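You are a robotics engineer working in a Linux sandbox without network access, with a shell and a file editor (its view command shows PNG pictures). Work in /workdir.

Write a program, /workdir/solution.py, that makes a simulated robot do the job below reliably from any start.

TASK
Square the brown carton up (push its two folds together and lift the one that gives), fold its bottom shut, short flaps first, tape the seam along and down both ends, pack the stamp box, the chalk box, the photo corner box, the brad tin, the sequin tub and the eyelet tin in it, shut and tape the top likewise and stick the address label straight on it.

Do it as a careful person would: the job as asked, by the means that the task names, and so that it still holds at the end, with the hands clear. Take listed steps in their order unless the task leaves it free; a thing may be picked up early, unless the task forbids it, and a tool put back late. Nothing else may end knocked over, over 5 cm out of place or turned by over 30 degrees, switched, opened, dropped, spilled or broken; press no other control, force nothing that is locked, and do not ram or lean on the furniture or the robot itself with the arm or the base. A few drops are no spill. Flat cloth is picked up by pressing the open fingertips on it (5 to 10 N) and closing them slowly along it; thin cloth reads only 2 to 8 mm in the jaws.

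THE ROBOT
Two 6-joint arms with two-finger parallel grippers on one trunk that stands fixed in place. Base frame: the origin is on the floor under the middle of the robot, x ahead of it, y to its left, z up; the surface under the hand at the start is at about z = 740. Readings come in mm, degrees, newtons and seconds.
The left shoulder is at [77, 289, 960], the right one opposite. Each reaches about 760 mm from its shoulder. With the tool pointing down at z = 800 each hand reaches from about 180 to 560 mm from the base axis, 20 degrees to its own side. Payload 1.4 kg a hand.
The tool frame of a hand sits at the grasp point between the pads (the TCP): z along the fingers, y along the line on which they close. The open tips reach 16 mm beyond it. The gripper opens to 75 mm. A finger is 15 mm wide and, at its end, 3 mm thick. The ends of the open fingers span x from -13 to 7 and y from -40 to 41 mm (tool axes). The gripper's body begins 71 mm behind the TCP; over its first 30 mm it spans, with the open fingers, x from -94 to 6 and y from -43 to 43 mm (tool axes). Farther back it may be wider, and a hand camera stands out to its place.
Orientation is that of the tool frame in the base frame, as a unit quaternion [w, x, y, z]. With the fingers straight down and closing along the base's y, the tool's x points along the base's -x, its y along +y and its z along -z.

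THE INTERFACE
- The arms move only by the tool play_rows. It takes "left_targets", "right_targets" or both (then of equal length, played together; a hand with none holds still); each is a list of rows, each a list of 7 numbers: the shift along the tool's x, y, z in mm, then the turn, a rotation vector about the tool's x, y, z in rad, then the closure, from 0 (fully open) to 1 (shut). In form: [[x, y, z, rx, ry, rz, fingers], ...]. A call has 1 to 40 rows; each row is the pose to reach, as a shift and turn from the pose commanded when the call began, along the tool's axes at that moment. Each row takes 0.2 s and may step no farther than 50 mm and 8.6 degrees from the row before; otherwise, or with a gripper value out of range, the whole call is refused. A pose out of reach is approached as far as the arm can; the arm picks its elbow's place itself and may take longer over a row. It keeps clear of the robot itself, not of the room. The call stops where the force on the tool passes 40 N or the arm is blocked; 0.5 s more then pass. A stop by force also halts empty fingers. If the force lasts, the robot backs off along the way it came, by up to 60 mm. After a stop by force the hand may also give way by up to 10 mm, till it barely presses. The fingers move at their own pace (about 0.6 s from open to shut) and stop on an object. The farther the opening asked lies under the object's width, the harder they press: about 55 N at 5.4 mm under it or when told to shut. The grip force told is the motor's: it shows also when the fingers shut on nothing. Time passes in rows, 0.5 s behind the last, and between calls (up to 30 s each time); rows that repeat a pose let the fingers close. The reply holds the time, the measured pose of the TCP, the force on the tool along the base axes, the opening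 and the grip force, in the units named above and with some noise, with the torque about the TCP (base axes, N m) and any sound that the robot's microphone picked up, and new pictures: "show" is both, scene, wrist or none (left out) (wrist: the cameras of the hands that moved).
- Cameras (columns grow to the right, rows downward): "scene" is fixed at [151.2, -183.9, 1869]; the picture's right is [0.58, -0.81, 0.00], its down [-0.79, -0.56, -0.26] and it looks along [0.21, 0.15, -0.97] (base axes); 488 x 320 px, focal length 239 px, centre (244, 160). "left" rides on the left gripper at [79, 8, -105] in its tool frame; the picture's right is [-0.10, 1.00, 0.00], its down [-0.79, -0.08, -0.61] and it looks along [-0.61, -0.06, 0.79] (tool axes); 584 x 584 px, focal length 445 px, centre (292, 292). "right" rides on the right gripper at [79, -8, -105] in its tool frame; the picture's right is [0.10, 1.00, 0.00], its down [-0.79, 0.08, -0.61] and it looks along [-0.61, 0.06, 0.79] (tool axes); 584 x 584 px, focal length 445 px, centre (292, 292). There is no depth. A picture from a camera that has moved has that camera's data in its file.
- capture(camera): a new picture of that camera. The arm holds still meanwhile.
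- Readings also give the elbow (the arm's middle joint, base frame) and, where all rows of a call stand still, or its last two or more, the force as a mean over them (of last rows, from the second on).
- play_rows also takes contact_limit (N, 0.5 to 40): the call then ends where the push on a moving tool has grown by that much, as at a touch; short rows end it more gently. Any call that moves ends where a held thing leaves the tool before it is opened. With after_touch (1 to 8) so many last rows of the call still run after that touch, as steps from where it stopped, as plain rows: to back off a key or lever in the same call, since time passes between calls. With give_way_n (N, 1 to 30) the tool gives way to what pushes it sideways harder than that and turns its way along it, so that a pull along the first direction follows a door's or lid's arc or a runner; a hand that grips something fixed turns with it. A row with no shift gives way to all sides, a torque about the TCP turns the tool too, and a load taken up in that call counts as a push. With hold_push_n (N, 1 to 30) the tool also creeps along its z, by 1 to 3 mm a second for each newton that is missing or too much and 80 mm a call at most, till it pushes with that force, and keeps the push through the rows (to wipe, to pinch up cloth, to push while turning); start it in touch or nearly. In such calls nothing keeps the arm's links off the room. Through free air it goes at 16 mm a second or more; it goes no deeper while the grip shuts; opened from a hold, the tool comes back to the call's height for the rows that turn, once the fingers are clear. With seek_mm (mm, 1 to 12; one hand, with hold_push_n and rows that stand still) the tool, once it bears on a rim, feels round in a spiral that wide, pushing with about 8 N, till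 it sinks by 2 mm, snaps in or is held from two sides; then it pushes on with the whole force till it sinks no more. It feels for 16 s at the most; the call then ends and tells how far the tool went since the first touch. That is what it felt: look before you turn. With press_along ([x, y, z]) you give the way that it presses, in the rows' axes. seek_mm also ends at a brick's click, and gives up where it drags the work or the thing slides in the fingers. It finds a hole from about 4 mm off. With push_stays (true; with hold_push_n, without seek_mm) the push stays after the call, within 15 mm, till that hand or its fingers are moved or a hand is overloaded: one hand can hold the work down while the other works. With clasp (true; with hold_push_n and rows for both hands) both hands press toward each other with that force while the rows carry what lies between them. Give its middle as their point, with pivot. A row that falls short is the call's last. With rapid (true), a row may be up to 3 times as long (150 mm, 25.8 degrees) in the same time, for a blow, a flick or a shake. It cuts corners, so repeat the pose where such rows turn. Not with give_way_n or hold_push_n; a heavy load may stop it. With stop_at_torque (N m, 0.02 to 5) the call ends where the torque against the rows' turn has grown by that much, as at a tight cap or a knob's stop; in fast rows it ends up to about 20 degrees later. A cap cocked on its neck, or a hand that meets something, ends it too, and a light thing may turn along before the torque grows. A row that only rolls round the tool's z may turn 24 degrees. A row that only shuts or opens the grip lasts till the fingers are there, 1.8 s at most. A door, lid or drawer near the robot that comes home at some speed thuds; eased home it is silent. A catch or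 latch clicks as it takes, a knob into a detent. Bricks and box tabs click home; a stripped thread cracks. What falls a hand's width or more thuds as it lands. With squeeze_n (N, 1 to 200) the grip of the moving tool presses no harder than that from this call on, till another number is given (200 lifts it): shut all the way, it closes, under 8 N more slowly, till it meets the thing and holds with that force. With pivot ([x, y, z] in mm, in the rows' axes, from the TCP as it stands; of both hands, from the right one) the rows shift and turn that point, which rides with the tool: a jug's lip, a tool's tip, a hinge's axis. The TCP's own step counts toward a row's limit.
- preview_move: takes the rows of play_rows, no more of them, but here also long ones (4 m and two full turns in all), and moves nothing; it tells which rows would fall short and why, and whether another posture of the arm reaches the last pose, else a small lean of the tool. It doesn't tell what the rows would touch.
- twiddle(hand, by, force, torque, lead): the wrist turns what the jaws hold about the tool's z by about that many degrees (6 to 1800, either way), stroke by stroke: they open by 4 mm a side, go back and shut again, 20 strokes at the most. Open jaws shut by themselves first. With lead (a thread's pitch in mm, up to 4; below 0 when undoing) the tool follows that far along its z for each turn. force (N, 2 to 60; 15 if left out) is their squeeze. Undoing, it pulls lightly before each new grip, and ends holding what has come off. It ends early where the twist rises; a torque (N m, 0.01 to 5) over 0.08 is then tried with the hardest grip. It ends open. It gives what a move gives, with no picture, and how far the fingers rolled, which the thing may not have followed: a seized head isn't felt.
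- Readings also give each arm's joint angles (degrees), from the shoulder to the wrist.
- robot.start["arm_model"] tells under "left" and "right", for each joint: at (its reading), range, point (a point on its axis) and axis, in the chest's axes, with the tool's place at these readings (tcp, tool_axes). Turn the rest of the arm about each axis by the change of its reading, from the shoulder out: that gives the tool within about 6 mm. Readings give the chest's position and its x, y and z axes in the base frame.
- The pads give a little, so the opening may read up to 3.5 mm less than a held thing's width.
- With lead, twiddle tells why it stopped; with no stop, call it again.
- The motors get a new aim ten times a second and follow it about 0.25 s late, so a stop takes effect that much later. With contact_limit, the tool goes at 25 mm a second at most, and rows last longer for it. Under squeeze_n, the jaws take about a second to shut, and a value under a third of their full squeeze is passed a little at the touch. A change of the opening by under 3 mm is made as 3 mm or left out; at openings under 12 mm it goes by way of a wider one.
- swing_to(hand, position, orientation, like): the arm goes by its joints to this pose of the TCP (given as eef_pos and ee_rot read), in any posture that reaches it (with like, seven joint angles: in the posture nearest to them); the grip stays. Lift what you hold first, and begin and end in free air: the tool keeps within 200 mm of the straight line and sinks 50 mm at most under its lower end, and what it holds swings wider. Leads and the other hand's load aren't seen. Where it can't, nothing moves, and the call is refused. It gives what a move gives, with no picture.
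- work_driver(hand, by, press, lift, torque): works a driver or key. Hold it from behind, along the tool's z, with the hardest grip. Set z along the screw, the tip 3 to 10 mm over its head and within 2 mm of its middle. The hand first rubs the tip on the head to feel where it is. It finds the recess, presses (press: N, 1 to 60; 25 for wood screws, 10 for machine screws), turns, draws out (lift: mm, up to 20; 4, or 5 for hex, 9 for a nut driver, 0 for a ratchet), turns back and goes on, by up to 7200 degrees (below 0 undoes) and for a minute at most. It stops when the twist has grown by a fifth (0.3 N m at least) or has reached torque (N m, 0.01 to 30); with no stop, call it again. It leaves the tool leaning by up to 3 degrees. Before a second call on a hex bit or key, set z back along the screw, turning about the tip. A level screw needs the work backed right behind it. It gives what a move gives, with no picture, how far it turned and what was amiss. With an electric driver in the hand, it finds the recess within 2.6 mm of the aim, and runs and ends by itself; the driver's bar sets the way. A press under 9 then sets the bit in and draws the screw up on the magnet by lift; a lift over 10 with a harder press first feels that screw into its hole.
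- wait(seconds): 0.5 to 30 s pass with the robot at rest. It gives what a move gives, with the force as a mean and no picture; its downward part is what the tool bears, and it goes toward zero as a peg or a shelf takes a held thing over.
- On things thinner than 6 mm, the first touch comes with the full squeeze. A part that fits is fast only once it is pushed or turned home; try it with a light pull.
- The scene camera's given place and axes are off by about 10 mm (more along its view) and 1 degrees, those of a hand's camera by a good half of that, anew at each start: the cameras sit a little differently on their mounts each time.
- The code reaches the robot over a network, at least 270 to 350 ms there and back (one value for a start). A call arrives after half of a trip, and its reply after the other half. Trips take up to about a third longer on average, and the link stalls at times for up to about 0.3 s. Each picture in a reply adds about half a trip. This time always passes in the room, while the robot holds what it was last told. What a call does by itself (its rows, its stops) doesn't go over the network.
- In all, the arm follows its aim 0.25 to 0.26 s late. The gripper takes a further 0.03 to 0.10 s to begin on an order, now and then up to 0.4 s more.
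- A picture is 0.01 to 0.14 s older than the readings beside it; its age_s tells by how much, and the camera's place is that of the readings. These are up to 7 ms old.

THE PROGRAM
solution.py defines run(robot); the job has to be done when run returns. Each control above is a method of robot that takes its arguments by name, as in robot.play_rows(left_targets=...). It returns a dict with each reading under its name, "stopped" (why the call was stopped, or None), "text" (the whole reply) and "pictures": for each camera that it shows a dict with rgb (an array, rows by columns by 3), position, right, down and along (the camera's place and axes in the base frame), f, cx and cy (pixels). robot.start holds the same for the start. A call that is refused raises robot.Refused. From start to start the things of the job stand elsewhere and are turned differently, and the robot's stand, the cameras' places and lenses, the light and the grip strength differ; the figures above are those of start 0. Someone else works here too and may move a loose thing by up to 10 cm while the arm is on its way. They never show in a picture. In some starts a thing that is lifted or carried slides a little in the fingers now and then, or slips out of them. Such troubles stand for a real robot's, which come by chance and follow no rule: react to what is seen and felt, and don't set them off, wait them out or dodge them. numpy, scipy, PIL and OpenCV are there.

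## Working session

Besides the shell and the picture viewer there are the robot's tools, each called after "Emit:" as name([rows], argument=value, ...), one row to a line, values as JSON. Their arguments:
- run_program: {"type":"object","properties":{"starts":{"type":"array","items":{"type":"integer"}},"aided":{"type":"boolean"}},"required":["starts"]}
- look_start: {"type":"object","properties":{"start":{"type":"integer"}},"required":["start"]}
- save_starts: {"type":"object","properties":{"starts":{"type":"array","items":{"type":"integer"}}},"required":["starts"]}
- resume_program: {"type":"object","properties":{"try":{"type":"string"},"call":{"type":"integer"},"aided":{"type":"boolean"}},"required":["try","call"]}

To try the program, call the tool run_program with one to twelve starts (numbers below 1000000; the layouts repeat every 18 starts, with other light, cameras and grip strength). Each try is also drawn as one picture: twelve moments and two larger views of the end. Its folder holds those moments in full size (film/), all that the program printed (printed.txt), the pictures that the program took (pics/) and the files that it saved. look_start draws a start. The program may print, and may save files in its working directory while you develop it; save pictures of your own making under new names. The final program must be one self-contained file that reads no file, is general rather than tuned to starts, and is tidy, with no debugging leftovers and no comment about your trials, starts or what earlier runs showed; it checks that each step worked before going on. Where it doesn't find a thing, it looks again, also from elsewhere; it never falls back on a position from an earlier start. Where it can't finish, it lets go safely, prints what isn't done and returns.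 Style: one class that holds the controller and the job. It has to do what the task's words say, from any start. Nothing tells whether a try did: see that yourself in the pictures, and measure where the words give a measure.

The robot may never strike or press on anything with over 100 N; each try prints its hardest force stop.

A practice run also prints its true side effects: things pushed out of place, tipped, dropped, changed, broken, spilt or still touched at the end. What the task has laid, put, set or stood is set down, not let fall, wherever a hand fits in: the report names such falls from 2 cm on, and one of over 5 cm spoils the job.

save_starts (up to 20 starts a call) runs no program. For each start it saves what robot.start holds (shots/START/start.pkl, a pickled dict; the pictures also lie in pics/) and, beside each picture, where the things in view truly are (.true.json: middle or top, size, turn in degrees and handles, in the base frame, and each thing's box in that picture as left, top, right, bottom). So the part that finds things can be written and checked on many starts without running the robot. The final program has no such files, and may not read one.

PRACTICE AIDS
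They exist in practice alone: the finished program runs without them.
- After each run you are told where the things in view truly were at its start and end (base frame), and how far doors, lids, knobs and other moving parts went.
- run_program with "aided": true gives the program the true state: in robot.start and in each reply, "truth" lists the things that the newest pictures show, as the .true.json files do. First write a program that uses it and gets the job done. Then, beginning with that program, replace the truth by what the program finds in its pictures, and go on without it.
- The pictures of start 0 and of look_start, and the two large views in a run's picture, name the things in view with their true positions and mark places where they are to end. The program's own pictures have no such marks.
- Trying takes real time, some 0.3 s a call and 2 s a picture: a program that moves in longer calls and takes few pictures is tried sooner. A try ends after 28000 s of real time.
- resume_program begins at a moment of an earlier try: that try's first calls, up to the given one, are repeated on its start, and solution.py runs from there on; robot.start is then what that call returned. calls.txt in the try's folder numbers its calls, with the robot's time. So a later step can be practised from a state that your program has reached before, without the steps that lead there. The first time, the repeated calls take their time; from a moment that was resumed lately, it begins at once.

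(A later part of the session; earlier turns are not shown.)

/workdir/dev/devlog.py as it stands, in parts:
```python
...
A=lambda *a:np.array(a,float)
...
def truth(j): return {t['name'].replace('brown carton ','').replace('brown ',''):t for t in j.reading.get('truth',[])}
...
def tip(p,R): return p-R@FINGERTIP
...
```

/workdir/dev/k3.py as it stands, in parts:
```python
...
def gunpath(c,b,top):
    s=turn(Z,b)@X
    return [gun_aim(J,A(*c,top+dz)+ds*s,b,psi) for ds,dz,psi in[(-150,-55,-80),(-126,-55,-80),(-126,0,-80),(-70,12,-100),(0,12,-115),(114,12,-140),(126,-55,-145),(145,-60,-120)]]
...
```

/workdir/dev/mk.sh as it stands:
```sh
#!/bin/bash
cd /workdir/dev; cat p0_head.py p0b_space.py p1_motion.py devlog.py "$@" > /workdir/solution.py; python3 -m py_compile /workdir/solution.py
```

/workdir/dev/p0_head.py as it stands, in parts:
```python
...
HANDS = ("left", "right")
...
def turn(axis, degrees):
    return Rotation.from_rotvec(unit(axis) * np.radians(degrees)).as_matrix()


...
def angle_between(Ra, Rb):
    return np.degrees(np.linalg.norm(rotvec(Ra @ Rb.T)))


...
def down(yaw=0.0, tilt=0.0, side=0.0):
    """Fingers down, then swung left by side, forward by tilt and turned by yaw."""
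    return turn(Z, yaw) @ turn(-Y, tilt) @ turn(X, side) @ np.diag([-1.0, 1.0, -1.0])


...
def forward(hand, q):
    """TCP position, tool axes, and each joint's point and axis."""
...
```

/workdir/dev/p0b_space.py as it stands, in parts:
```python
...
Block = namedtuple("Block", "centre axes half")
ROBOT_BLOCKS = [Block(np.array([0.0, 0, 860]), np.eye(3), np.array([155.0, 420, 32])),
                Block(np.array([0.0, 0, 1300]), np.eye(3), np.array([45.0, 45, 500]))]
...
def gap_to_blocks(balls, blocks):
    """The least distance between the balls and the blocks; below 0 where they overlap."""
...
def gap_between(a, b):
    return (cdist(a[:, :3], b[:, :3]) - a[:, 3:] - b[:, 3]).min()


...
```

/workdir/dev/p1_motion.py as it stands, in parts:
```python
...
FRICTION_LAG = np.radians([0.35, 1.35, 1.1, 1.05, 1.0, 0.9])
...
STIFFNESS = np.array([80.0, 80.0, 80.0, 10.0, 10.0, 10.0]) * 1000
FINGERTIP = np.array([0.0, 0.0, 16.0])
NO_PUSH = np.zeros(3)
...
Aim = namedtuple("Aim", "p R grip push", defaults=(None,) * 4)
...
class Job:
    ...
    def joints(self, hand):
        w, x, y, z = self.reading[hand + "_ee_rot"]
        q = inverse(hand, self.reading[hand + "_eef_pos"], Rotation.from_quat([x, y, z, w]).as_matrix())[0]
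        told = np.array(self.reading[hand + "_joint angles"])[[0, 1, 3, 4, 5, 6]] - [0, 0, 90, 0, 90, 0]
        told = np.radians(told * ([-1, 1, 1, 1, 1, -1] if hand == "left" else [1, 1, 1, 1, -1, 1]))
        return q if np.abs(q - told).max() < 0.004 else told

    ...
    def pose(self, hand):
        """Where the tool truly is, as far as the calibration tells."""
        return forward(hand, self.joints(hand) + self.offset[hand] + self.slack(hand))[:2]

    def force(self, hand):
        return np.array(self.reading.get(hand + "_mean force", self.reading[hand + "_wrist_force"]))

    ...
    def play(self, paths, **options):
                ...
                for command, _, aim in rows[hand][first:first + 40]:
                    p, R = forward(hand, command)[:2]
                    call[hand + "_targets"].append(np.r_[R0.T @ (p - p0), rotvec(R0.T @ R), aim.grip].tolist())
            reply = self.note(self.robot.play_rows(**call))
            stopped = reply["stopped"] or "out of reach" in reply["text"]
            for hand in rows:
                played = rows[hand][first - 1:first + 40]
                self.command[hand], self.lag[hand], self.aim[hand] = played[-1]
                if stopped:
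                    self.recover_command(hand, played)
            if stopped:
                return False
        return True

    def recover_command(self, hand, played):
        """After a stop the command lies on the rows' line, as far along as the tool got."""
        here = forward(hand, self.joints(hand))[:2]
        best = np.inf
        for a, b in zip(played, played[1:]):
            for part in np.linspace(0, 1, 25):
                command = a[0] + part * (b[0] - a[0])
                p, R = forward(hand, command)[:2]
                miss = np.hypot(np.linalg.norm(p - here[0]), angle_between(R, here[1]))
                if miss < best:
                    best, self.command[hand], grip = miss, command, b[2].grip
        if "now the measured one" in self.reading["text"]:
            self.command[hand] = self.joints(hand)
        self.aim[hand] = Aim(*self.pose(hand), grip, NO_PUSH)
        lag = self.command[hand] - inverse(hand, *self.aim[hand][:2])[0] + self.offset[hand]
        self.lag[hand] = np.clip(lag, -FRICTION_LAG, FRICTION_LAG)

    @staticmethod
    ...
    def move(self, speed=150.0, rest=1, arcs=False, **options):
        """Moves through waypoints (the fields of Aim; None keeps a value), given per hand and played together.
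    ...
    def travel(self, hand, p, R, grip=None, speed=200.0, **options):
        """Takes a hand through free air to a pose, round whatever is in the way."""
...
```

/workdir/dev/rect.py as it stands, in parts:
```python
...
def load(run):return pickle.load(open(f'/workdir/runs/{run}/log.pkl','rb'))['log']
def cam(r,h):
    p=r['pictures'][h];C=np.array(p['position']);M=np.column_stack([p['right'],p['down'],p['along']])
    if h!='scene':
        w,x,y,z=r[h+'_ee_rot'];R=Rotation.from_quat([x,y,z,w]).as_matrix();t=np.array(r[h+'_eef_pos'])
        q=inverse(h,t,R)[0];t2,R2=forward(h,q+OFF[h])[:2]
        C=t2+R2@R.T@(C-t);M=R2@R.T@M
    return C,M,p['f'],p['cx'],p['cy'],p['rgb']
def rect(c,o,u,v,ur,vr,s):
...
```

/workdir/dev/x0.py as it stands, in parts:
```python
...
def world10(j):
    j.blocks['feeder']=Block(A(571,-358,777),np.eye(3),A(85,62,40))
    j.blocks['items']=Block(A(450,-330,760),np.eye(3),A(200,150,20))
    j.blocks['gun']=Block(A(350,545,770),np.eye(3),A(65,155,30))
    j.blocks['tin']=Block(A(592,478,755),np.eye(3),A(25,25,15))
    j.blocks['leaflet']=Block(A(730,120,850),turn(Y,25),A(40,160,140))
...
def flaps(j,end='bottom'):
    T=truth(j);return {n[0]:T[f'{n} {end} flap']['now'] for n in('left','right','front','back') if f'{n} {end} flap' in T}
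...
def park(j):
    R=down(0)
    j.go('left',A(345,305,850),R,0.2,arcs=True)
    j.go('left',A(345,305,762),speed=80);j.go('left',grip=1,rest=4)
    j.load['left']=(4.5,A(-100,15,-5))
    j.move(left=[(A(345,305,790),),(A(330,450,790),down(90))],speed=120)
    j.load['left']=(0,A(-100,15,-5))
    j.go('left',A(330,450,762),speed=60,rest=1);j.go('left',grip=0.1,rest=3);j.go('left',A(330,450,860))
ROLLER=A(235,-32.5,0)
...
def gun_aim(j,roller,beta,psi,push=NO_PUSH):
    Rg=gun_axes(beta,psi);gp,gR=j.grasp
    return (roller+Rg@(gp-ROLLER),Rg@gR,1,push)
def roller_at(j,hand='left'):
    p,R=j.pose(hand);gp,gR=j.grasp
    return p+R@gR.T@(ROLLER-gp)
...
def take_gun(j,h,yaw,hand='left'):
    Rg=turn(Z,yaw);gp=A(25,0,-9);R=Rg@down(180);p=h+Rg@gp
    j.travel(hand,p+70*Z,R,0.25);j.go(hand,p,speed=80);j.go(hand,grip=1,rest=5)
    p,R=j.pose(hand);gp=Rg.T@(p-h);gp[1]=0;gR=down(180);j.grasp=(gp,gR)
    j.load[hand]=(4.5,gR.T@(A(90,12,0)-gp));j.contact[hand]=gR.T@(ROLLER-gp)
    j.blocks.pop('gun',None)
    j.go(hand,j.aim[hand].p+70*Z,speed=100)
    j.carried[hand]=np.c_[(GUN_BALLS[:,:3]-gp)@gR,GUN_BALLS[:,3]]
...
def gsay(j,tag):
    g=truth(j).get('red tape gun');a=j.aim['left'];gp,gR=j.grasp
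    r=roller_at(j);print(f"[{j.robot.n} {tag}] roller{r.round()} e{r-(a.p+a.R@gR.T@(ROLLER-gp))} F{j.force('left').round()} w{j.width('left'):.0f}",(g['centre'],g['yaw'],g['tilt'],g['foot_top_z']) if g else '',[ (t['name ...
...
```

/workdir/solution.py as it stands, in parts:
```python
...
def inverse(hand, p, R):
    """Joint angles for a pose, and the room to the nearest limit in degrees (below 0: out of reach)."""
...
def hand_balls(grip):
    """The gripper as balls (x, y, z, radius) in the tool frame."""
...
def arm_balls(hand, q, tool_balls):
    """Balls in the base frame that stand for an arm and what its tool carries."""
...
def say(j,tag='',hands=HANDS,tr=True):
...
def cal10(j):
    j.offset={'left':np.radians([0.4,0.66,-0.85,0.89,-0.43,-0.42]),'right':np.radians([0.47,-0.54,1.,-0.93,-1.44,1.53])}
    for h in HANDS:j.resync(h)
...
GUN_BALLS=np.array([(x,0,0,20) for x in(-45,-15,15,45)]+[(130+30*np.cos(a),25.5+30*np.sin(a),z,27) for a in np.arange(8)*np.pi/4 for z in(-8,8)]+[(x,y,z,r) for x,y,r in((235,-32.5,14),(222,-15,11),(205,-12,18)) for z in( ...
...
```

```bash
cd /workdir/dev; cat > e20.py <<'EOF'
def experiment(j):
    c,b=A(415,-1,926),35;s=turn(Z,b)@X;n=turn(Z,b)@Y
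    def G(ds,dz,psi,Fs=0,Fz=0):return gun_aim(j,c+ds*s+dz*Z,b,psi,Fs*s+Fz*Z)
    def rep(tag):
        T=truth(j);a=j.aim['left'];gp,gR=j.grasp;r=roller_at(j);e=r-(a.p+a.R@gR.T@(ROLLER-gp));F=j.force('left')
        print(f"[{j.robot.n} {tag}] s{(r-c)@s:.0f} n{(r-c)@n:.0f} z{r[2]-c[2]:.0f} e {e@s:.0f} {e[2]:.0f} F {F@s:.0f} {F[2]:.0f} RFz {j.force('right')[2]:.0f}",flaps(j),(T['carton']['centre'],T['carton']['yaw'],T['carton']['tilt']) if 'carton' in T else '',[k for k in T if 'tape' in k and 'gun' not in k])
    j.move(**{h:[(j.aim[h].p+k*30*n+70*Z,)] for h,k in(('left',1),('right',-1))},speed=100)
    j.blocks['box']=Block(A(415,-1,858),turn(Z,b),A(114,86,117))
    j.blocks['gun']=Block(A(313,552,770),np.eye(3),A(65,155,30))
    j.travel('right',A(400,-220,1000),down(60,50),0)
    take_gun(j,A(332,459,769),91)
    j.travel('left',*G(-165,-60,-86)[:3],speed=150)
    R=down(b+40,54);H=lambda dz,F:(tip(c+78*s+dz*Z,R),R,0,-F*Z)
    j.travel('right',*H(70,0)[:3])
    j.move(right=[H(40,2),H(20,7),H(4,12),H(4,16)],speed=60,rest=2,show='both');rep('holder')
    j.move(left=[G(-130,-60,-86),G(-126,-60,-86,5)],speed=30,rest=3,show='scene');rep('wall')
    j.move(left=[G(-126,-35,-86,5)],speed=30,rest=2,show='scene');rep('up')
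    j.move(left=[G(-126,-6,-86,4)],speed=30,rest=2,show='scene');rep('up')
    j.move(left=[G(-122,6,-88,3,-2),G(-110,12,-90,1,-4),G(-90,12,-95,0,-6)],speed=30,rest=2,show='scene');rep('top')
    j.move(left=[G(-60,12,-100,0,-8)],speed=30,rest=2,show='scene');rep('top')
    j.move(right=[H(4,8),H(10,0),H(40,0)],speed=60,rest=2,show='both');rep('holder off')
EOF
./mk.sh x0.py e20.py
```

```text
(no output)
```

Emit:
resume_program(try="049_start10", call=77, aided=true)

```text
start 10: the program ran to its end; ended at 344 s after 16 calls; force stops 0; side effects: swap carton back bottom is still touched; swap carton front bottom is still touched; swap gun is still touched; picture: runs/050_start10/film.png
truly, at the start (base frame, mm): brown carton middle [425.0, 120.0, 743.0], turned -90.0 degrees; stamp box middle [292.0, -210.0, 756.0], turned -115.0 degrees; brown carton inside top [380.0, 120.0, 825.0], turned -90.0 degrees; chalk box middle [455.0, -221.0, 752.0], turned 52.0 degrees; photo corner box middle [447.0, -447.0, 757.0], turned -46.0 degrees; brad tin middle [598.0, -246.0, 752.0], turned -57.0 degrees; sequin tub middle [318.0, -399.0, 759.0], turned -71.0 degrees; eyelet tin middle [584.0, 459.0, 755.0], turned -74.0 degrees; address label middle [545.0, -358.0, 815.0], turned -90.0 degrees; brown carton left bottom flap middle [338.0, 150.0, 750.0], turned to 0.0 degrees (shut 90.0, open 0.0); brown carton front bottom flap middle [334.0, 120.0, 743.0], turned to 0.0 degrees (shut 90.0, open 0.0); brown carton left wall middle [425.0, 150.0, 750.0], turned to 2.0 degrees (shut 90.0, open 0.0); brown carton back bottom flap middle [334.0, -40.0, 753.0], turned to 0.0 degrees (shut 90.0, open 0.0); brown carton back wall middle [425.0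, -40.0, 753.0], turned to 178.0 degrees (shut 90.0, open 0.0); brown carton left top flap middle [512.0, 150.0, 750.0], turned to 0.0 degrees (shut 90.0, open 0.0); brown carton front top flap middle [516.0, 120.0, 743.0], turned to 0.0 degrees (shut 90.0, open 0.0)
truly, at the end (base frame, mm): brown carton middle [402.0, 94.0, 873.0], turned -146.0 degrees; stamp box middle [292.0, -210.0, 756.0], turned -115.0 degrees; photo corner box middle [447.0, -447.0, 757.0], turned -46.0 degrees; sequin tub middle [318.0, -399.0, 759.0], turned -71.0 degrees; eyelet tin middle [592.0, 478.0, 755.0], turned -83.0 degrees; brown carton back bottom flap middle [469.0, -17.0, 946.0], turned to 56.4 degrees (shut 90.0, open 0.0); brown carton front bottom flap middle [423.0, 63.0, 940.0], turned to 65.9 degrees (shut 90.0, open 0.0); red tape gun middle [307.0, -26.0, 994.0], turned 157.0 degrees; brown carton back wall middle [488.0, -45.0, 873.0], turned to 92.4 degrees (shut 90.0, open 0.0); brown carton left wall middle [538.0, 87.0, 873.0], turned to 87.6 degrees (shut 90.0, open 0.0); brown carton left top flap middle [537.0, 87.0, 786.0], turned to 1.0 degrees (shut 90.0, open 0.0); brown carton front top flap middle [402.0, 94.0, 782.0], turned to 0.2 degrees (shut 90.0, open 0.0); brown carton right top flap middle [352.0, -38.0, 786.0], turned to 0.0 degrees (shut 90.0, open 0.0); carton leaflet middle [744.0, 40.0, 873.0], turned -90.0 degrees
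truly, parts that move: brown carton left bottom flap turns from 90 (shut) to 0 (open) degrees: 0 at the start, 0 to 90.1 on the way, 89.3 at the end; brown carton front bottom flap turns from 90 (shut) to 0 (open) degrees: 0 at the start, -0.1 to 90.3 on the way, 65.9 at the end; brown carton left wall turns from 90 (shut) to 0 (open) degrees: 2 at the start, 2 to 91.7 on the way, 87.6 at the end; brown carton back bottom flap turns from 90 (shut) to 0 (open) degrees: 0 at the start, 0 to 90.3 on the way, 56.4 at the end; brown carton back wall turns from 90 (shut) to 0 (open) degrees: 178 at the start, 88.3 to 178 on the way, 92.4 at the end; brown carton left top flap turns from 90 (shut) to 0 (open) degrees: 0 at the start, 0 to 1.1 on the way, 1 at the end; brown carton front top flap turns from 90 (shut) to 0 (open) degrees: 0 at the start, -9.4 to 0.8 on the way, 0.2 at the end; brown carton back top flap turns from 90 (shut) to 0 (open) degrees: 1.4 at the start, 1.1 to 11.3 on the way, 1.8 at the end
state 0.0 /workdir/runs/049_start10/states.pkl
  TEXT 10 stopped in row 11 (right hand): the arm was blocked (hand on something outside); the commanded pose is now the measured one
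[10 holder] s-162 n11 z-70 e 3 -10 F 0 0 RFz 19 {'f': 86.3, 'b': 85.2} ([368.0, 66.0, 873.0], -145.0, 90) []
[11 wall] s-89 n22 z-74 e 37 -14 F -5 -4 RFz 2 {'f': 83.1, 'b': 80.8} ([399.0, 90.0, 873.0], -145.0, 90) []
[12 up] s-87 n30 z-60 e 39 -25 F -2 -11 RFz 3 {'f': 82.5, 'b': 80.1} ([400.0, 91.0, 873.0], -146.0, 90) []
[13 up] s-87 n26 z-28 e 39 -22 F -0 -10 RFz 2 {'f': 82.0, 'b': 79.5} ([400.0, 91.0, 873.0], -146.0, 90) []
[14 top] s-88 n64 z-55 e 2 -67 F -2 -9 RFz 2 {'f': 81.4, 'b': 78.1} ([400.0, 91.0, 873.0], -146.0, 90) []
[15 top] s-80 n79 z-65 e -20 -77 F -6 -7 RFz 2 {'f': 81.5, 'b': 76.4} ([400.0, 91.0, 873.0], -146.0, 90) []
[16 holder off] s-79 n80 z-66 e -19 -78 F -5 -8 RFz -3 {'f': 66.0, 'b': 56.4} ([402.0, 94.0, 873.0], -146.0, 90) []
```

View /workdir/runs/050_start10/film.png

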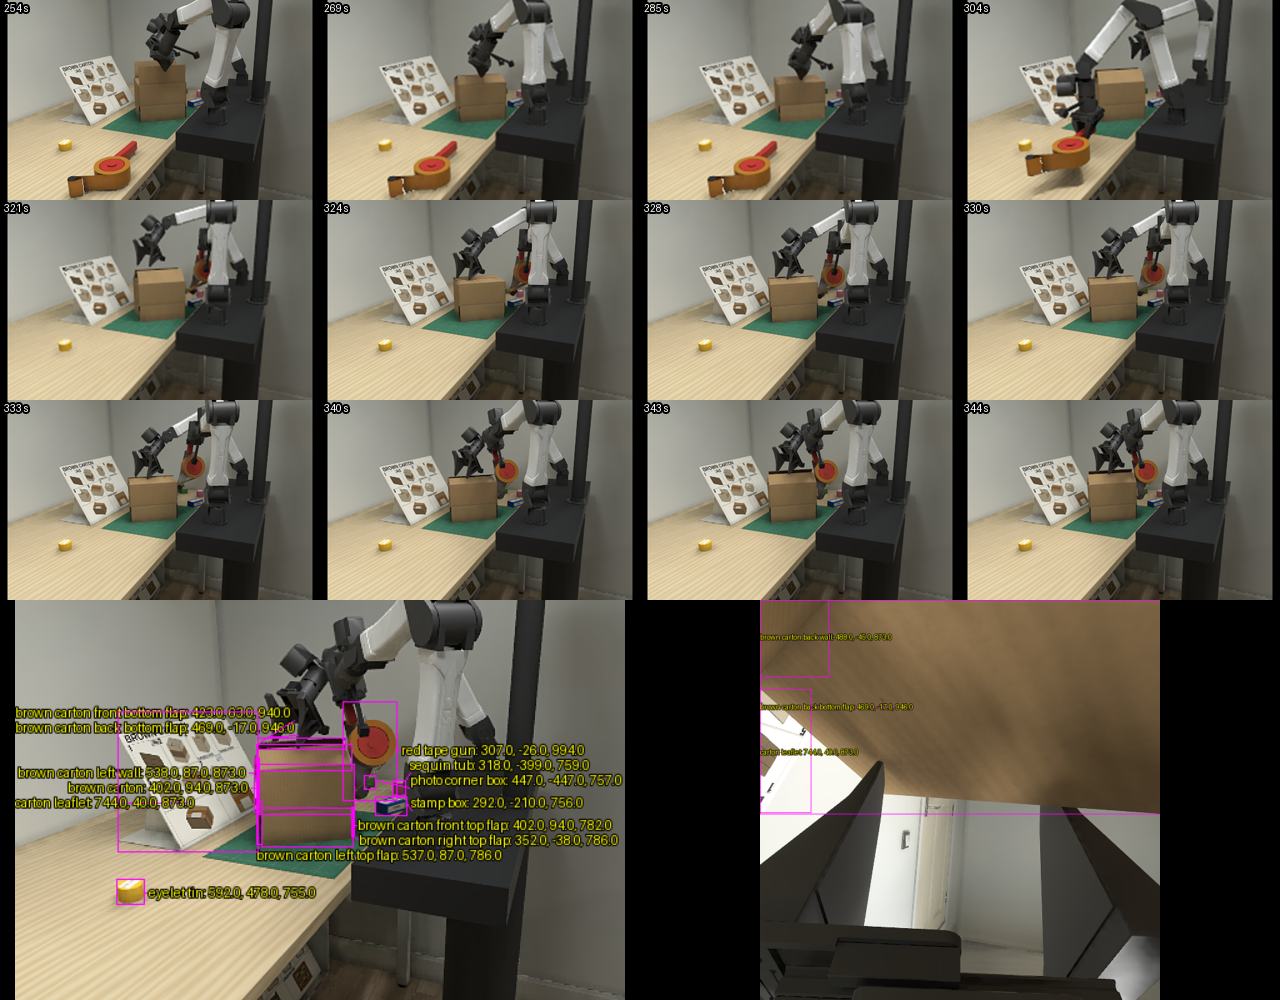

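```bash
cd /workdir/dev; python3 - <<'EOF'
exec(open('/workdir/solution.py').read())
L=pickle.load(open('/workdir/runs/050_start10/log.pkl','rb'))['log']
def Q(r,h):
    w,x,y,z=r[h+'_ee_rot'];return inverse(h,r[h+'_eef_pos'],Rotation.from_quat([x,y,z,w]).as_matrix())[0]
np.set_printoptions(precision=2)
n,kw,r=L[10];print(np.array(kw['right_targets'])[8:]);print(L[9][2]['right_eef_pos'],r['right_eef_pos'],r['right_moment'],r['right_wrist_force'])
gp,gR=A(25,0,-9),down(180);gunb=np.vstack([hand_balls(0.7),np.c_[(GUN_BALLS[:,:3]-gp)@gR,GUN_BALLS[:,3]]])
np.set_printoptions(precision=0)
for i in range(8,17):
    r=L[i][2];a=arm_balls('left',Q(r,'left'),gunb);b=arm_balls('right',Q(r,'right'),hand_balls(0))
    D=cdist(a[:,:3],b[:,:3])-a[:,3:]-b[:,3];k=np.unravel_index(D.argmin(),D.shape)
    print(i,round(D.min()),k,len(a),len(b),a[k[0]],b[k[1]],r['left_wrist_force'],r['left_moment'],r['right_wrist_force'])
EOF
grep -l "blocked" /workdir/runs/*/printed.txt
```

```text
[[185.61  52.25  45.28  -0.11   0.37   0.23   0.  ]
 [185.61  52.25  45.28  -0.11   0.37   0.23   0.  ]
 [185.61  52.25  45.28  -0.11   0.37   0.23   0.  ]]
[473.0, 32.0, 1006.2] [478.9, 37.9, 944.4] [-0.09, 0.09, -0.12] [0.2, -0.1, 2.0]
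8 99 (np.int64(7), np.int64(25)) 78 49 [ 259. -132. 1077.    6.] [ 354. -203. 1109.   18.] [0.0, 0.1, 0.8] [0.1, 0.05, 0.1] [5.0, -0.7, 1.8]
9 52 (np.int64(35), np.int64(40)) 78 49 [ 232. -126. 1146.   20.] [ 268. -180. 1231.   35.] [0.2, -0.3, 0.0] [0.09, 0.06, 0.09] [-9.5, -5.8, -4.2]
10 39 (np.int64(35), np.int64(40)) 78 49 [ 233. -127. 1134.   20.] [ 280. -171. 1202.   35.] [0.9, 0.8, -0.5] [-0.22, -0.11, 0.02] [0.2, -0.1, 2.0]
11 26 (np.int64(35), np.int64(42)) 78 49 [ 280.  -99. 1125.   20.] [ 342. -135. 1165.   35.] [1.8, -9.2, -4.3] [-0.5, 0.35, 0.07] [-0.2, -0.1, 2.0]
12 20 (np.int64(35), np.int64(42)) 78 49 [ 282. -100. 1137.   20.] [ 342. -135. 1165.   35.] [-2.0, -1.8, -10.9] [-0.57, 0.33, 0.06] [0.0, 0.9, 3.2]
13 3 (np.int64(35), np.int64(41)) 78 49 [ 283. -104. 1169.   20.] [ 310. -153. 1184.   35.] [-0.2, -1.6, -11.4] [-0.43, 0.17, 0.01] [0.3, 1.2, 3.3]
14 6 (np.int64(35), np.int64(43)) 78 49 [ 337.  -69. 1144.   20.] [ 373. -117. 1147.   35.] [-3.0, -0.5, -9.2] [-0.16, -0.51, 0.04] [1.2, 0.3, 2.0]
15 13 (np.int64(35), np.int64(44)) 78 49 [ 374.  -41. 1129.   20.] [ 405. -101. 1128.   35.] [-10.7, 4.3, -7.4] [-0.35, -0.44, 0.13] [1.6, 0.0, 1.6]
16 21 (np.int64(35), np.int64(37)) 78 49 [ 378.  -38. 1127.   20.] [ 433.  -90. 1133.   35.] [-8.0, 4.1, -8.0] [-0.28, -0.18, 0.02] [0.8, 1.7, -2.4]
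/workdir/runs/010_start10/printed.txt
/workdir/runs/016_start10/printed.txt
/workdir/runs/050_start10/printed.txt
```

```bash
cd /workdir/dev; cat > ov.py <<'EOF'
exec(open('/workdir/solution.py').read());exec(open('/workdir/dev/rect.py').read().split("OFF=")[0].split("exec(open('/workdir/dev/p0_head.py').read())")[0]);exec('OFF='+open('/workdir/dev/rect.py').read().split("OFF=",1)[1])
def Q(r,h):
    w,x,y,z=r[h+'_ee_rot'];return inverse(h,r[h+'_eef_pos'],Rotation.from_quat([x,y,z,w]).as_matrix())[0]
def overlay(r,camname,S,balls,crop=None):
    C,M,f,cx,cy,im=cam(r,camname);im=cv2.resize(im[...,::-1],None,fx=S,fy=S,interpolation=cv2.INTER_CUBIC)
    for B,col in balls:
        for b in B:
            P=(b[:3]-C)@M
            if P[2]>50:cv2.circle(im,(int(S*(cx+f*P[0]/P[2])),int(S*(cy+f*P[1]/P[2]))),int(S*f*b[3]/P[2]),col,1)
    return im if crop is None else im[crop[1]*S:crop[3]*S,crop[0]*S:crop[2]*S]
EOF
python3 - <<'EOF'
exec(open('/workdir/dev/ov.py').read())
L=load('050_start10');ims=[]
for i in(10,12,15):
    r=L[i][2]
    ims.append(overlay(r,'scene',4,[(arm_balls('right',Q(r,'right'),hand_balls(0))[-14:],(0,255,0))],(240,0,380,160)))
cv2.imwrite('/workdir/v/a.png',np.hstack(ims))
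for i in(9,10):print(forward('right',Q(L[i][2],'right'))[2],L[i][2]['left_eef_pos'])
EOF
```

```text
[[  60.  -300.   960. ]
 [  77.3 -290.   960. ]
 [ 186.9 -226.4 1191.6]
 [ 405.1  -99.8 1193.1]
 [ 449.   -74.4 1139.3]
 [ 449.   -74.4 1139.3]] [242.3, -131.5, 1075.9]
[[  60.  -300.   960. ]
 [  77.3 -289.9  960. ]
 [ 193.1 -222.1 1187.3]
 [ 404.1  -98.5 1125.2]
 [ 450.2  -71.6 1074. ]
 [ 450.2  -71.6 1074. ]] [242.2, -129.0, 1063.7]
```

View /workdir/v/a.png

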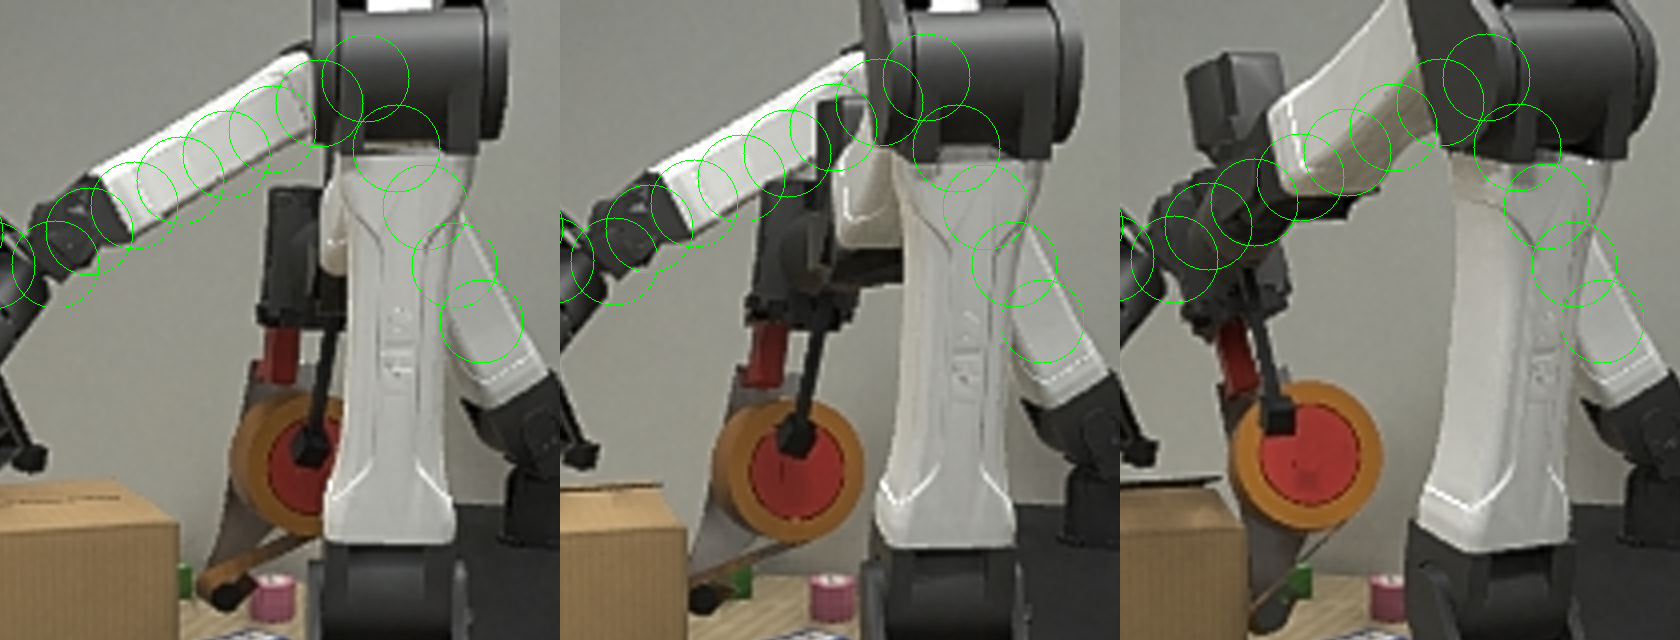

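```bash
cd /workdir/dev; python3 - <<'EOF'
exec(open('/workdir/dev/ov.py').read())
import glob
out=[]
for d in sorted(glob.glob('/workdir/runs/*/states.pkl')):
    run=d.split('/')[-2]
    try:S=pickle.load(open(d,'rb'));L=load(run)
    except Exception as e:continue
    for i in range(1,len(L)):
        n,kw,r=L[i]
        if n!='play_rows':continue
        p=L[i-1][2]
        if 'left_eef_pos' not in p:continue
        key=(round(p['time'],1),)+tuple(np.round(p['left_eef_pos']))+tuple(np.round(p['right_eef_pos']))
        if key not in S:continue
        st=pickle.loads(S[key])
        for h in HANDS:
            if h+'_targets' not in kw:continue
            p0,R0=forward(h,st['command'][h])[:2];row=np.array(kw[h+'_targets'][-1])
            pc,Rc=p0+R0@row[:3],R0@Rotation.from_rotvec(row[3:6]).as_matrix()
            q=Q(r,h);pm,Rm=forward(h,q)[:2]
            out.append((np.linalg.norm(pc-pm),angle_between(Rc,Rm),run,i,h,np.degrees(inverse(h,pc,Rc)[0]-q).round(),(r['stopped'] or '')[:60],len(kw[h+'_targets'])))
out.sort(key=lambda o:-o[0])
for o in out[:16]:print('%.0f %.0f'%o[:2],*o[2:])
print()
for o in out:
    if 'block' in o[6]:print('%.0f %.0f'%o[:2],*o[2:])
EOF
grep -h blocked /workdir/runs/0{10,16}*/printed.txt
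```

```text
162 20 021_start10 25 right [-21. -26.  50. -21.  25. -17.] stopped in row 5 (right hand): the held thing left the tool; 23
147 27 050_start10 10 right [-0.  7.  5. 14. -7. -0.] stopped in row 11 (right hand): the arm was blocked (hand on 11
143 28 021_start10 15 right [  7.   1.  -5. -12.  23.   7.]  10
119 24 022_start10 3 right [  6.   0.  -4. -11.  19.   5.]  8
109 23 024_start10 3 right [  6.   1.  -4. -12.  18.   5.]  8
106 10 021_start10 21 left [ 10.   5. -25.  33.  -5.  12.] stopped in row 6 (right hand): the held thing left the tool; 12
94 16 046_start10 14 right [ 2. -1.  8. 10. -1. -2.]  10
92 10 021_start10 24 right [ 2.  8.  2. -1. -5.  0.]  5
92 19 042_start10 7 right [ 3.  2.  4. 11.  5.  3.]  10
90 17 021_start10 16 right [ 5. -2. -2. -6. 13.  4.]  10
89 18 042_start10 5 right [ 3.  1.  4. 10.  5.  4.]  16
89 15 050_start10 12 left [ 1. -4. -3. -9.  2.  4.]  7
89 15 050_start10 13 left [ 0. -5. -2. -9.  1.  2.]  7
87 19 021_start10 15 left [ -6.   0.   3.   0. -18.  -6.]  10
81 8 021_start10 20 right [ 6.  6.  2. -3. -4.  4.]  27
77 13 046_start10 16 right [ 1. -2.  7.  9. -1. -3.]  11

147 27 050_start10 10 right [-0.  7.  5. 14. -7. -0.] stopped in row 11 (right hand): the arm was blocked (hand on 11
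  TEXT 7 stops so far: 1 | stopped in row 4 (left hand): the arm was blocked (hand on something outside); the commanded pose is now the measured one
sl-18 gap10 dn3 w10.1: | F12(13) dz-0.4 th2.0 t1 | F17(15) dz-0.2 th2.0 t1 | F22(22) dz0.1 th2.0 t1   TEXT 177 stops so far: 1 | stopped in row 6 (right hand): the arm was blocked (hand on something outside); the commanded pose is now the measured one
```

```bash
cd /workdir/dev; cat > k4.py <<'EOF'
exec(open('k3.py').read().split("if __name__")[0])
def lead(h,q,F):
    p,R,pts,ax=forward(h,q);d=np.sum(np.cross(p+R@FINGERTIP-pts,F)*ax,1)/STIFFNESS
    return np.linalg.norm(forward(h,q+d+np.sign(d)*FRICTION_LAG)[0]-p)
for b in(20,27,35):
 for c in((370,0),(370,60),(420,0),(420,60),(420,110)):
  s=turn(Z,b)@X;res=[];GG={}
  for top in(926,850):
    qs=[inverse('left',*a[:2]) for a in gunpath(c,b,top)];GG[top]=[arm_balls('left',q,gunb) for q,r in qs],min(r for q,r in qs)
  for d in(20,30,40,50):
   for t in(25,35,45,55):
    R=down(b+d,t)
    for ds in(20,50,78):
        sc=[]
        for top in(926,850):
            q,r=inverse('right',tip(A(*c,top)+ds*s,R),R);B=arm_balls('right',q,hand_balls(0))
            sc.append(min(2*r,*[gap_between(B,x) for x in GG[top][0][:4]]))
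        res.append((round(min(sc)),d,t,ds,round(lead('right',q,-13*Z))))
  res.sort(reverse=True)
  print(b,c,'room',[round(GG[t][1]) for t in GG],'body',round(min(gap_to_blocks(x,ROBOT_BLOCKS) for x in GG[850][0])),res[0],[r for r in res if r[4]<85][:1],[r for r in res if r[1]<=40][:1])
EOF
python3 k4.py
```

```text
20 (370, 0) room [22, 17] body -43 (48, 50, 55, 78, 126) [(-6, 50, 25, 20, 82)] [(28, 40, 55, 78, 135)]
20 (370, 60) room [16, 6] body -43 (48, 50, 55, 78, 138) [] [(32, 40, 55, 78, 145)]
20 (420, 0) room [-2, 1] body -4 (47, 50, 55, 78, 131) [] [(27, 40, 55, 78, 139)]
20 (420, 60) room [-2, 2] body -4 (48, 50, 55, 78, 143) [] [(30, 40, 55, 78, 150)]
20 (420, 110) room [-3, 0] body -4 (48, 50, 55, 78, 153) [] [(32, 40, 55, 78, 159)]
27 (370, 0) room [27, 23] body -36 (41, 50, 55, 78, 121) [(-7, 50, 25, 50, 84)] [(25, 40, 55, 78, 131)]
27 (370, 60) room [20, 11] body -36 (48, 50, 55, 78, 134) [] [(28, 40, 55, 78, 142)]
27 (420, 0) room [15, 18] body 7 (37, 50, 55, 78, 126) [(-15, 50, 25, 20, 84)] [(24, 40, 55, 78, 135)]
27 (420, 60) room [14, 15] body 7 (47, 50, 55, 78, 138) [] [(26, 40, 55, 78, 146)]
27 (420, 110) room [11, 7] body 7 (45, 50, 55, 78, 148) [] [(28, 40, 55, 78, 156)]
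35 (370, 0) room [32, 28] body -25 (30, 50, 55, 78, 115) [(-15, 50, 25, 50, 82)] [(20, 40, 55, 78, 125)]
35 (370, 60) room [25, 17] body -25 (39, 50, 55, 78, 128) [] [(25, 40, 55, 78, 137)]
35 (420, 0) room [32, 28] body 19 (18, 50, 55, 78, 119) [(-24, 50, 25, 20, 82)] [(11, 40, 55, 50, 124)]
35 (420, 60) room [25, 21] body 19 (35, 50, 55, 78, 132) [] [(24, 40, 55, 78, 141)]
35 (420, 110) room [20, 12] body 19 (28, 50, 55, 78, 142) [] [(25, 40, 55, 78, 151)]
```

```bash
cd /workdir/dev; python3 - <<'EOF'
s=open('p1_motion.py').read()
s=s.replace("""            if stopped:
                return False
        return True
""","""            if stopped:
                if "now the measured one" in reply["text"]:
                    for hand in HANDS:
                        self.adopt(hand, self.joints(hand))
                return False
        return True
""")
s=s.replace("""                    best, self.command[hand], grip = miss, command, b[2].grip
        if "now the measured one" in self.reading["text"]:
            self.command[hand] = self.joints(hand)
        self.aim[hand] = Aim(*self.pose(hand), grip, NO_PUSH)
        lag = self.command[hand] - inverse(hand, *self.aim[hand][:2])[0] + self.offset[hand]
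        self.lag[hand] = np.clip(lag, -FRICTION_LAG, FRICTION_LAG)
""","""                    best, found, self.aim[hand] = miss, command, b[2]
        self.adopt(hand, found)

    def adopt(self, hand, command):
        self.command[hand] = command
        self.aim[hand] = Aim(*self.pose(hand), self.aim[hand].grip, NO_PUSH)
        lag = command - inverse(hand, *self.aim[hand][:2])[0] + self.offset[hand]
        self.lag[hand] = np.clip(lag, -FRICTION_LAG, FRICTION_LAG)
""")
open('p1_motion.py','w').write(s)
EOF
cat > e21.py <<'EOF'
def experiment(j):
    cal10(j);world10(j);park(j)
    j.blocks['gun']=Block(A(313,552,770),np.eye(3),A(65,155,30))
    R=down(40,45);H=lambda dz,F:(tip(A(520,-70,753+dz),R),R,1,-F*Z)
    j.travel('right',*H(40,0)[:3]);j.move(right=[H(0,0)],speed=60)
    def err():
        return round(np.linalg.norm(forward('right',j.command['right'])[0]-j.reading['right_eef_pos']))
    for F in(6,10,13,16,19,22):
        ok=j.move(right=[H(0,F)],rest=3);print('steps',F,ok,err(),j.force('right'))
        if not ok:break
    j.move(right=[H(0,0)]);j.move(right=[H(20,0)]);j.move(right=[H(0,0)],speed=60)
    for F,rest in((16,0),(16,1),(16,3),(12,3)):
        ok=j.move(right=[H(0,F)],rest=rest);print('once',F,rest,ok,err(),j.force('right'))
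        j.move(right=[H(0,0)]);j.move(right=[H(20,0)]);j.move(right=[H(0,0)],speed=60)
    j.move(right=[H(0,9)])
    take_gun(j,A(332,459,769),91)
    b=60;s=turn(Z,b)@X;p0=A(470,90,765)
    j.travel('left',*gun_aim(j,p0+40*Z,b,-110)[:3],speed=150)
    j.move(left=[gun_aim(j,p0+5*Z,b,-110)],speed=40,rest=2,show='scene');gsay(j,'near')
    j.move(left=[gun_aim(j,p0,b,-110,-7*Z)],speed=40,rest=2,show='scene');gsay(j,'press')
    for d in(30,60,110):
        j.move(left=[gun_aim(j,p0+d*s,b,-110,-7*Z)],speed=40,rest=2,show='scene');gsay(j,str(d))
    j.move(left=[gun_aim(j,p0+110*s+40*Z,b,-110)],speed=40,rest=2,show='both');gsay(j,'lift');say(j)
EOF
./mk.sh x0.py e21.py;python3 - <<'EOF'
exec(open('/workdir/solution.py').read())
class J:grasp=(A(25,0,-9),down(180))
b=60;s=turn(Z,b)@X;p0=A(470,90,765);R=down(40,45);q,r=inverse('right',tip(A(520,-70,753),R),R);print(r)
gp,gR=J.grasp;gunb=np.vstack([hand_balls(0.7),np.c_[(GUN_BALLS[:,:3]-gp)@gR,GUN_BALLS[:,3]]])
for d in(0,110):
    ql,r=inverse('left',*gun_aim(J,p0+d*s,b,-110)[:2]);print(r,gap_between(arm_balls('left',ql,gunb),arm_balls('right',q,hand_balls(1))))
EOF
```

```text
66.16991381339574
21.504283007488272 63.73307054393399
25.21595067478401 149.86761195705864
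```

Emit:
run_program(starts=[10], aided=true)

```text
start 10: the program ran to its end; ended at 102 s after 44 calls; force stops 0; side effects: swap carton back top is still touched; swap gun is still touched; picture: runs/051_start10/film.png
truly, at the start (base frame, mm): brown carton middle [425.0, 120.0, 743.0], turned -90.0 degrees; stamp box middle [292.0, -210.0, 756.0], turned -115.0 degrees; brown carton inside top [380.0, 120.0, 825.0], turned -90.0 degrees; chalk box middle [455.0, -221.0, 752.0], turned 52.0 degrees; photo corner box middle [447.0, -447.0, 757.0], turned -46.0 degrees; brad tin middle [598.0, -246.0, 752.0], turned -57.0 degrees; sequin tub middle [318.0, -399.0, 759.0], turned -71.0 degrees; eyelet tin middle [584.0, 459.0, 755.0], turned -74.0 degrees; address label middle [545.0, -358.0, 815.0], turned -90.0 degrees; brown carton left bottom flap middle [338.0, 150.0, 750.0], turned to 0.0 degrees (shut 90.0, open 0.0); brown carton front bottom flap middle [334.0, 120.0, 743.0], turned to 0.0 degrees (shut 90.0, open 0.0); brown carton left wall middle [425.0, 150.0, 750.0], turned to 2.0 degrees (shut 90.0, open 0.0); brown carton back bottom flap middle [334.0, -40.0, 753.0], turned to 0.0 degrees (shut 90.0, open 0.0); brown carton back wall middle [425.0, -40.0, 753.0], turned to 178.0 degrees (shut 90.0, open 0.0); brown carton left top flap middle [512.0, 150.0, 750.0], turned to 0.0 degrees (shut 90.0, open 0.0); brown carton front top flap middle [516.0, 120.0, 743.0], turned to 0.0 degrees (shut 90.0, open 0.0)
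truly, at the end (base frame, mm): brown carton middle [420.0, 117.0, 747.0], turned -83.0 degrees; stamp box middle [292.0, -210.0, 756.0], turned -115.0 degrees; brown carton inside top [376.0, 109.0, 829.0], turned -83.0 degrees; chalk box middle [455.0, -221.0, 752.0], turned 52.0 degrees; photo corner box middle [447.0, -447.0, 757.0], turned -46.0 degrees; sequin tub middle [318.0, -399.0, 759.0], turned -71.0 degrees; eyelet tin middle [591.0, 476.0, 755.0], turned -81.0 degrees; address label middle [545.0, -358.0, 815.0], turned -90.0 degrees; brown carton right top flap middle [531.0, -60.0, 743.0], turned to 0.1 degrees (shut 90.0, open 0.0); brown carton back top flap middle [531.0, -30.0, 751.0], turned to 0.3 degrees (shut 90.0, open 0.0); brown carton right wall middle [444.0, -71.0, 743.0], turned to 2.0 degrees (shut 90.0, open 0.0); brown carton back wall middle [440.0, -41.0, 751.0], turned to 178.0 degrees (shut 90.0, open 0.0); red tape gun middle [520.0, 182.0, 952.0], turned -121.0 degrees; brown carton back bottom flap middle [350.0, -53.0, 751.0], turned to 0.0 degrees (shut 90.0, open 0.0); brown carton front top flap middle [510.0, 129.0, 747.0], turned to 0.0 degrees (shut 90.0, open 0.0); brown carton left top flap middle [503.0, 158.0, 754.0], turned to 0.3 degrees (shut 90.0, open 0.0)
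truly, parts that move: brown carton left bottom flap turns from 90 (shut) to 0 (open) degrees: 0 at the start, 0 to 0 on the way, 0 at the end; brown carton front bottom flap turns from 90 (shut) to 0 (open) degrees: 0 at the start, 0 to 0 on the way, 0 at the end; brown carton left wall turns from 90 (shut) to 0 (open) degrees: 2 at the start, 2 to 2 on the way, 2 at the end; brown carton back bottom flap turns from 90 (shut) to 0 (open) degrees: 0 at the start, 0 to 0 on the way, 0 at the end; brown carton back wall turns from 90 (shut) to 0 (open) degrees: 178 at the start, 178 to 178 on the way, 178 at the end; brown carton left top flap turns from 90 (shut) to 0 (open) degrees: 0 at the start, 0 to 0.4 on the way, 0.3 at the end; brown carton front top flap turns from 90 (shut) to 0 (open) degrees: 0 at the start, 0 to 0.1 on the way, 0 at the end; brown carton back top flap turns from 90 (shut) to 0 (open) degrees: 0 at the start, 0 to 0.4 on the way, 0.3 at the end
steps 6 True 65 [-1.3  0.3 11.4]
steps 10 True 95 [-2.3 -0.1 15.2]
steps 13 True 117 [-0.4  0.4 16.9]
  TEXT 13 stopped in row 4 (right hand): the arm was blocked (hand on something outside); the commanded pose is now the measured one
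steps 16 False 0 [-2.5  0.1 20.5]
  TEXT 17 stopped in row 6 (right hand): the arm was blocked (hand on something outside); the commanded pose is now the measured one
once 16 0 False 0 [-1.  -2.2  3.9]
once 16 1 True 136 [-4.  -1.5 22.6]
once 16 3 True 136 [-3.  -1.  22.3]
once 12 3 True 108 [-4.9 -2.3 20.2]
[39 near] roller[472.  87. 774.] e[ 2.  -3.2  4.2] F[ 0. -1.  2.] w22 ([465.0, 86.0, 919.0], -122.0, 90, [753.0, 1084.0]) []
[40 press] roller[472.  85. 772.] e[ 2.3 -4.6  6.5] F[-0.  0.  9.] w22 ([465.0, 86.0, 919.0], -119.0, 91, [753.0, 1085.0]) []
[41 30] roller[487. 108. 771.] e[ 1.8 -8.3  6.3] F[-7. -1.  5.] w22 ([481.0, 110.0, 919.0], -119.0, 91, [753.0, 1085.0]) []
[42 60] roller[501. 134. 771.] e[ 0.5 -7.5  5.9] F[-8. -1.  6.] w22 ([495.0, 137.0, 918.0], -120.0, 91, [752.0, 1084.0]) []
[43 110] roller[523. 176. 770.] e[-2.1 -9.2  5.1] F[-8. -2.  6.] w22 ([519.0, 177.0, 918.0], -121.0, 90, [752.0, 1084.0]) []
[44 lift] roller[526. 182. 807.] e[ 1.1 -3.1  1.8] F[ -1.  -1. -10.] w22 ([520.0, 182.0, 952.0], -121.0, 90, [786.0, 1118.0]) []
[44 ] t=101 | l p[ 555.  213. 1016.] e[-0.6 -2.1  1.9] er0.8 F[ -1.  -1. -10.] w22 | r p[508. -79. 764.] e[-3.2 -2.1 -0.6] er0.3 F[-3. -1. 17.] w0
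      bB:0 bT:0 bW:178 fT:0 lT:0 lW:2 carton[420.0, 117.0, 747.0] y-83.0 t2
```

```bash
cd /workdir; python3 - <<'EOF'
import cv2,glob,numpy as np
fs=sorted(glob.glob('/workdir/runs/051_start10/pics/*scene.png'))[-6:]
ims=[]
for f in fs[1:2]+fs[3:]:
    im=cv2.imread(f)[90:230,150:330];im=cv2.resize(im,None,fx=4,fy=4,interpolation=cv2.INTER_CUBIC);cv2.putText(im,f[-13:-4],(3,14),0,.5,(0,0,255));ims.append(im)
cv2.imwrite('/workdir/v/a.png',np.vstack([np.hstack(ims[:2]),np.hstack(ims[2:])]))
EOF
```

```text
(no output)
```

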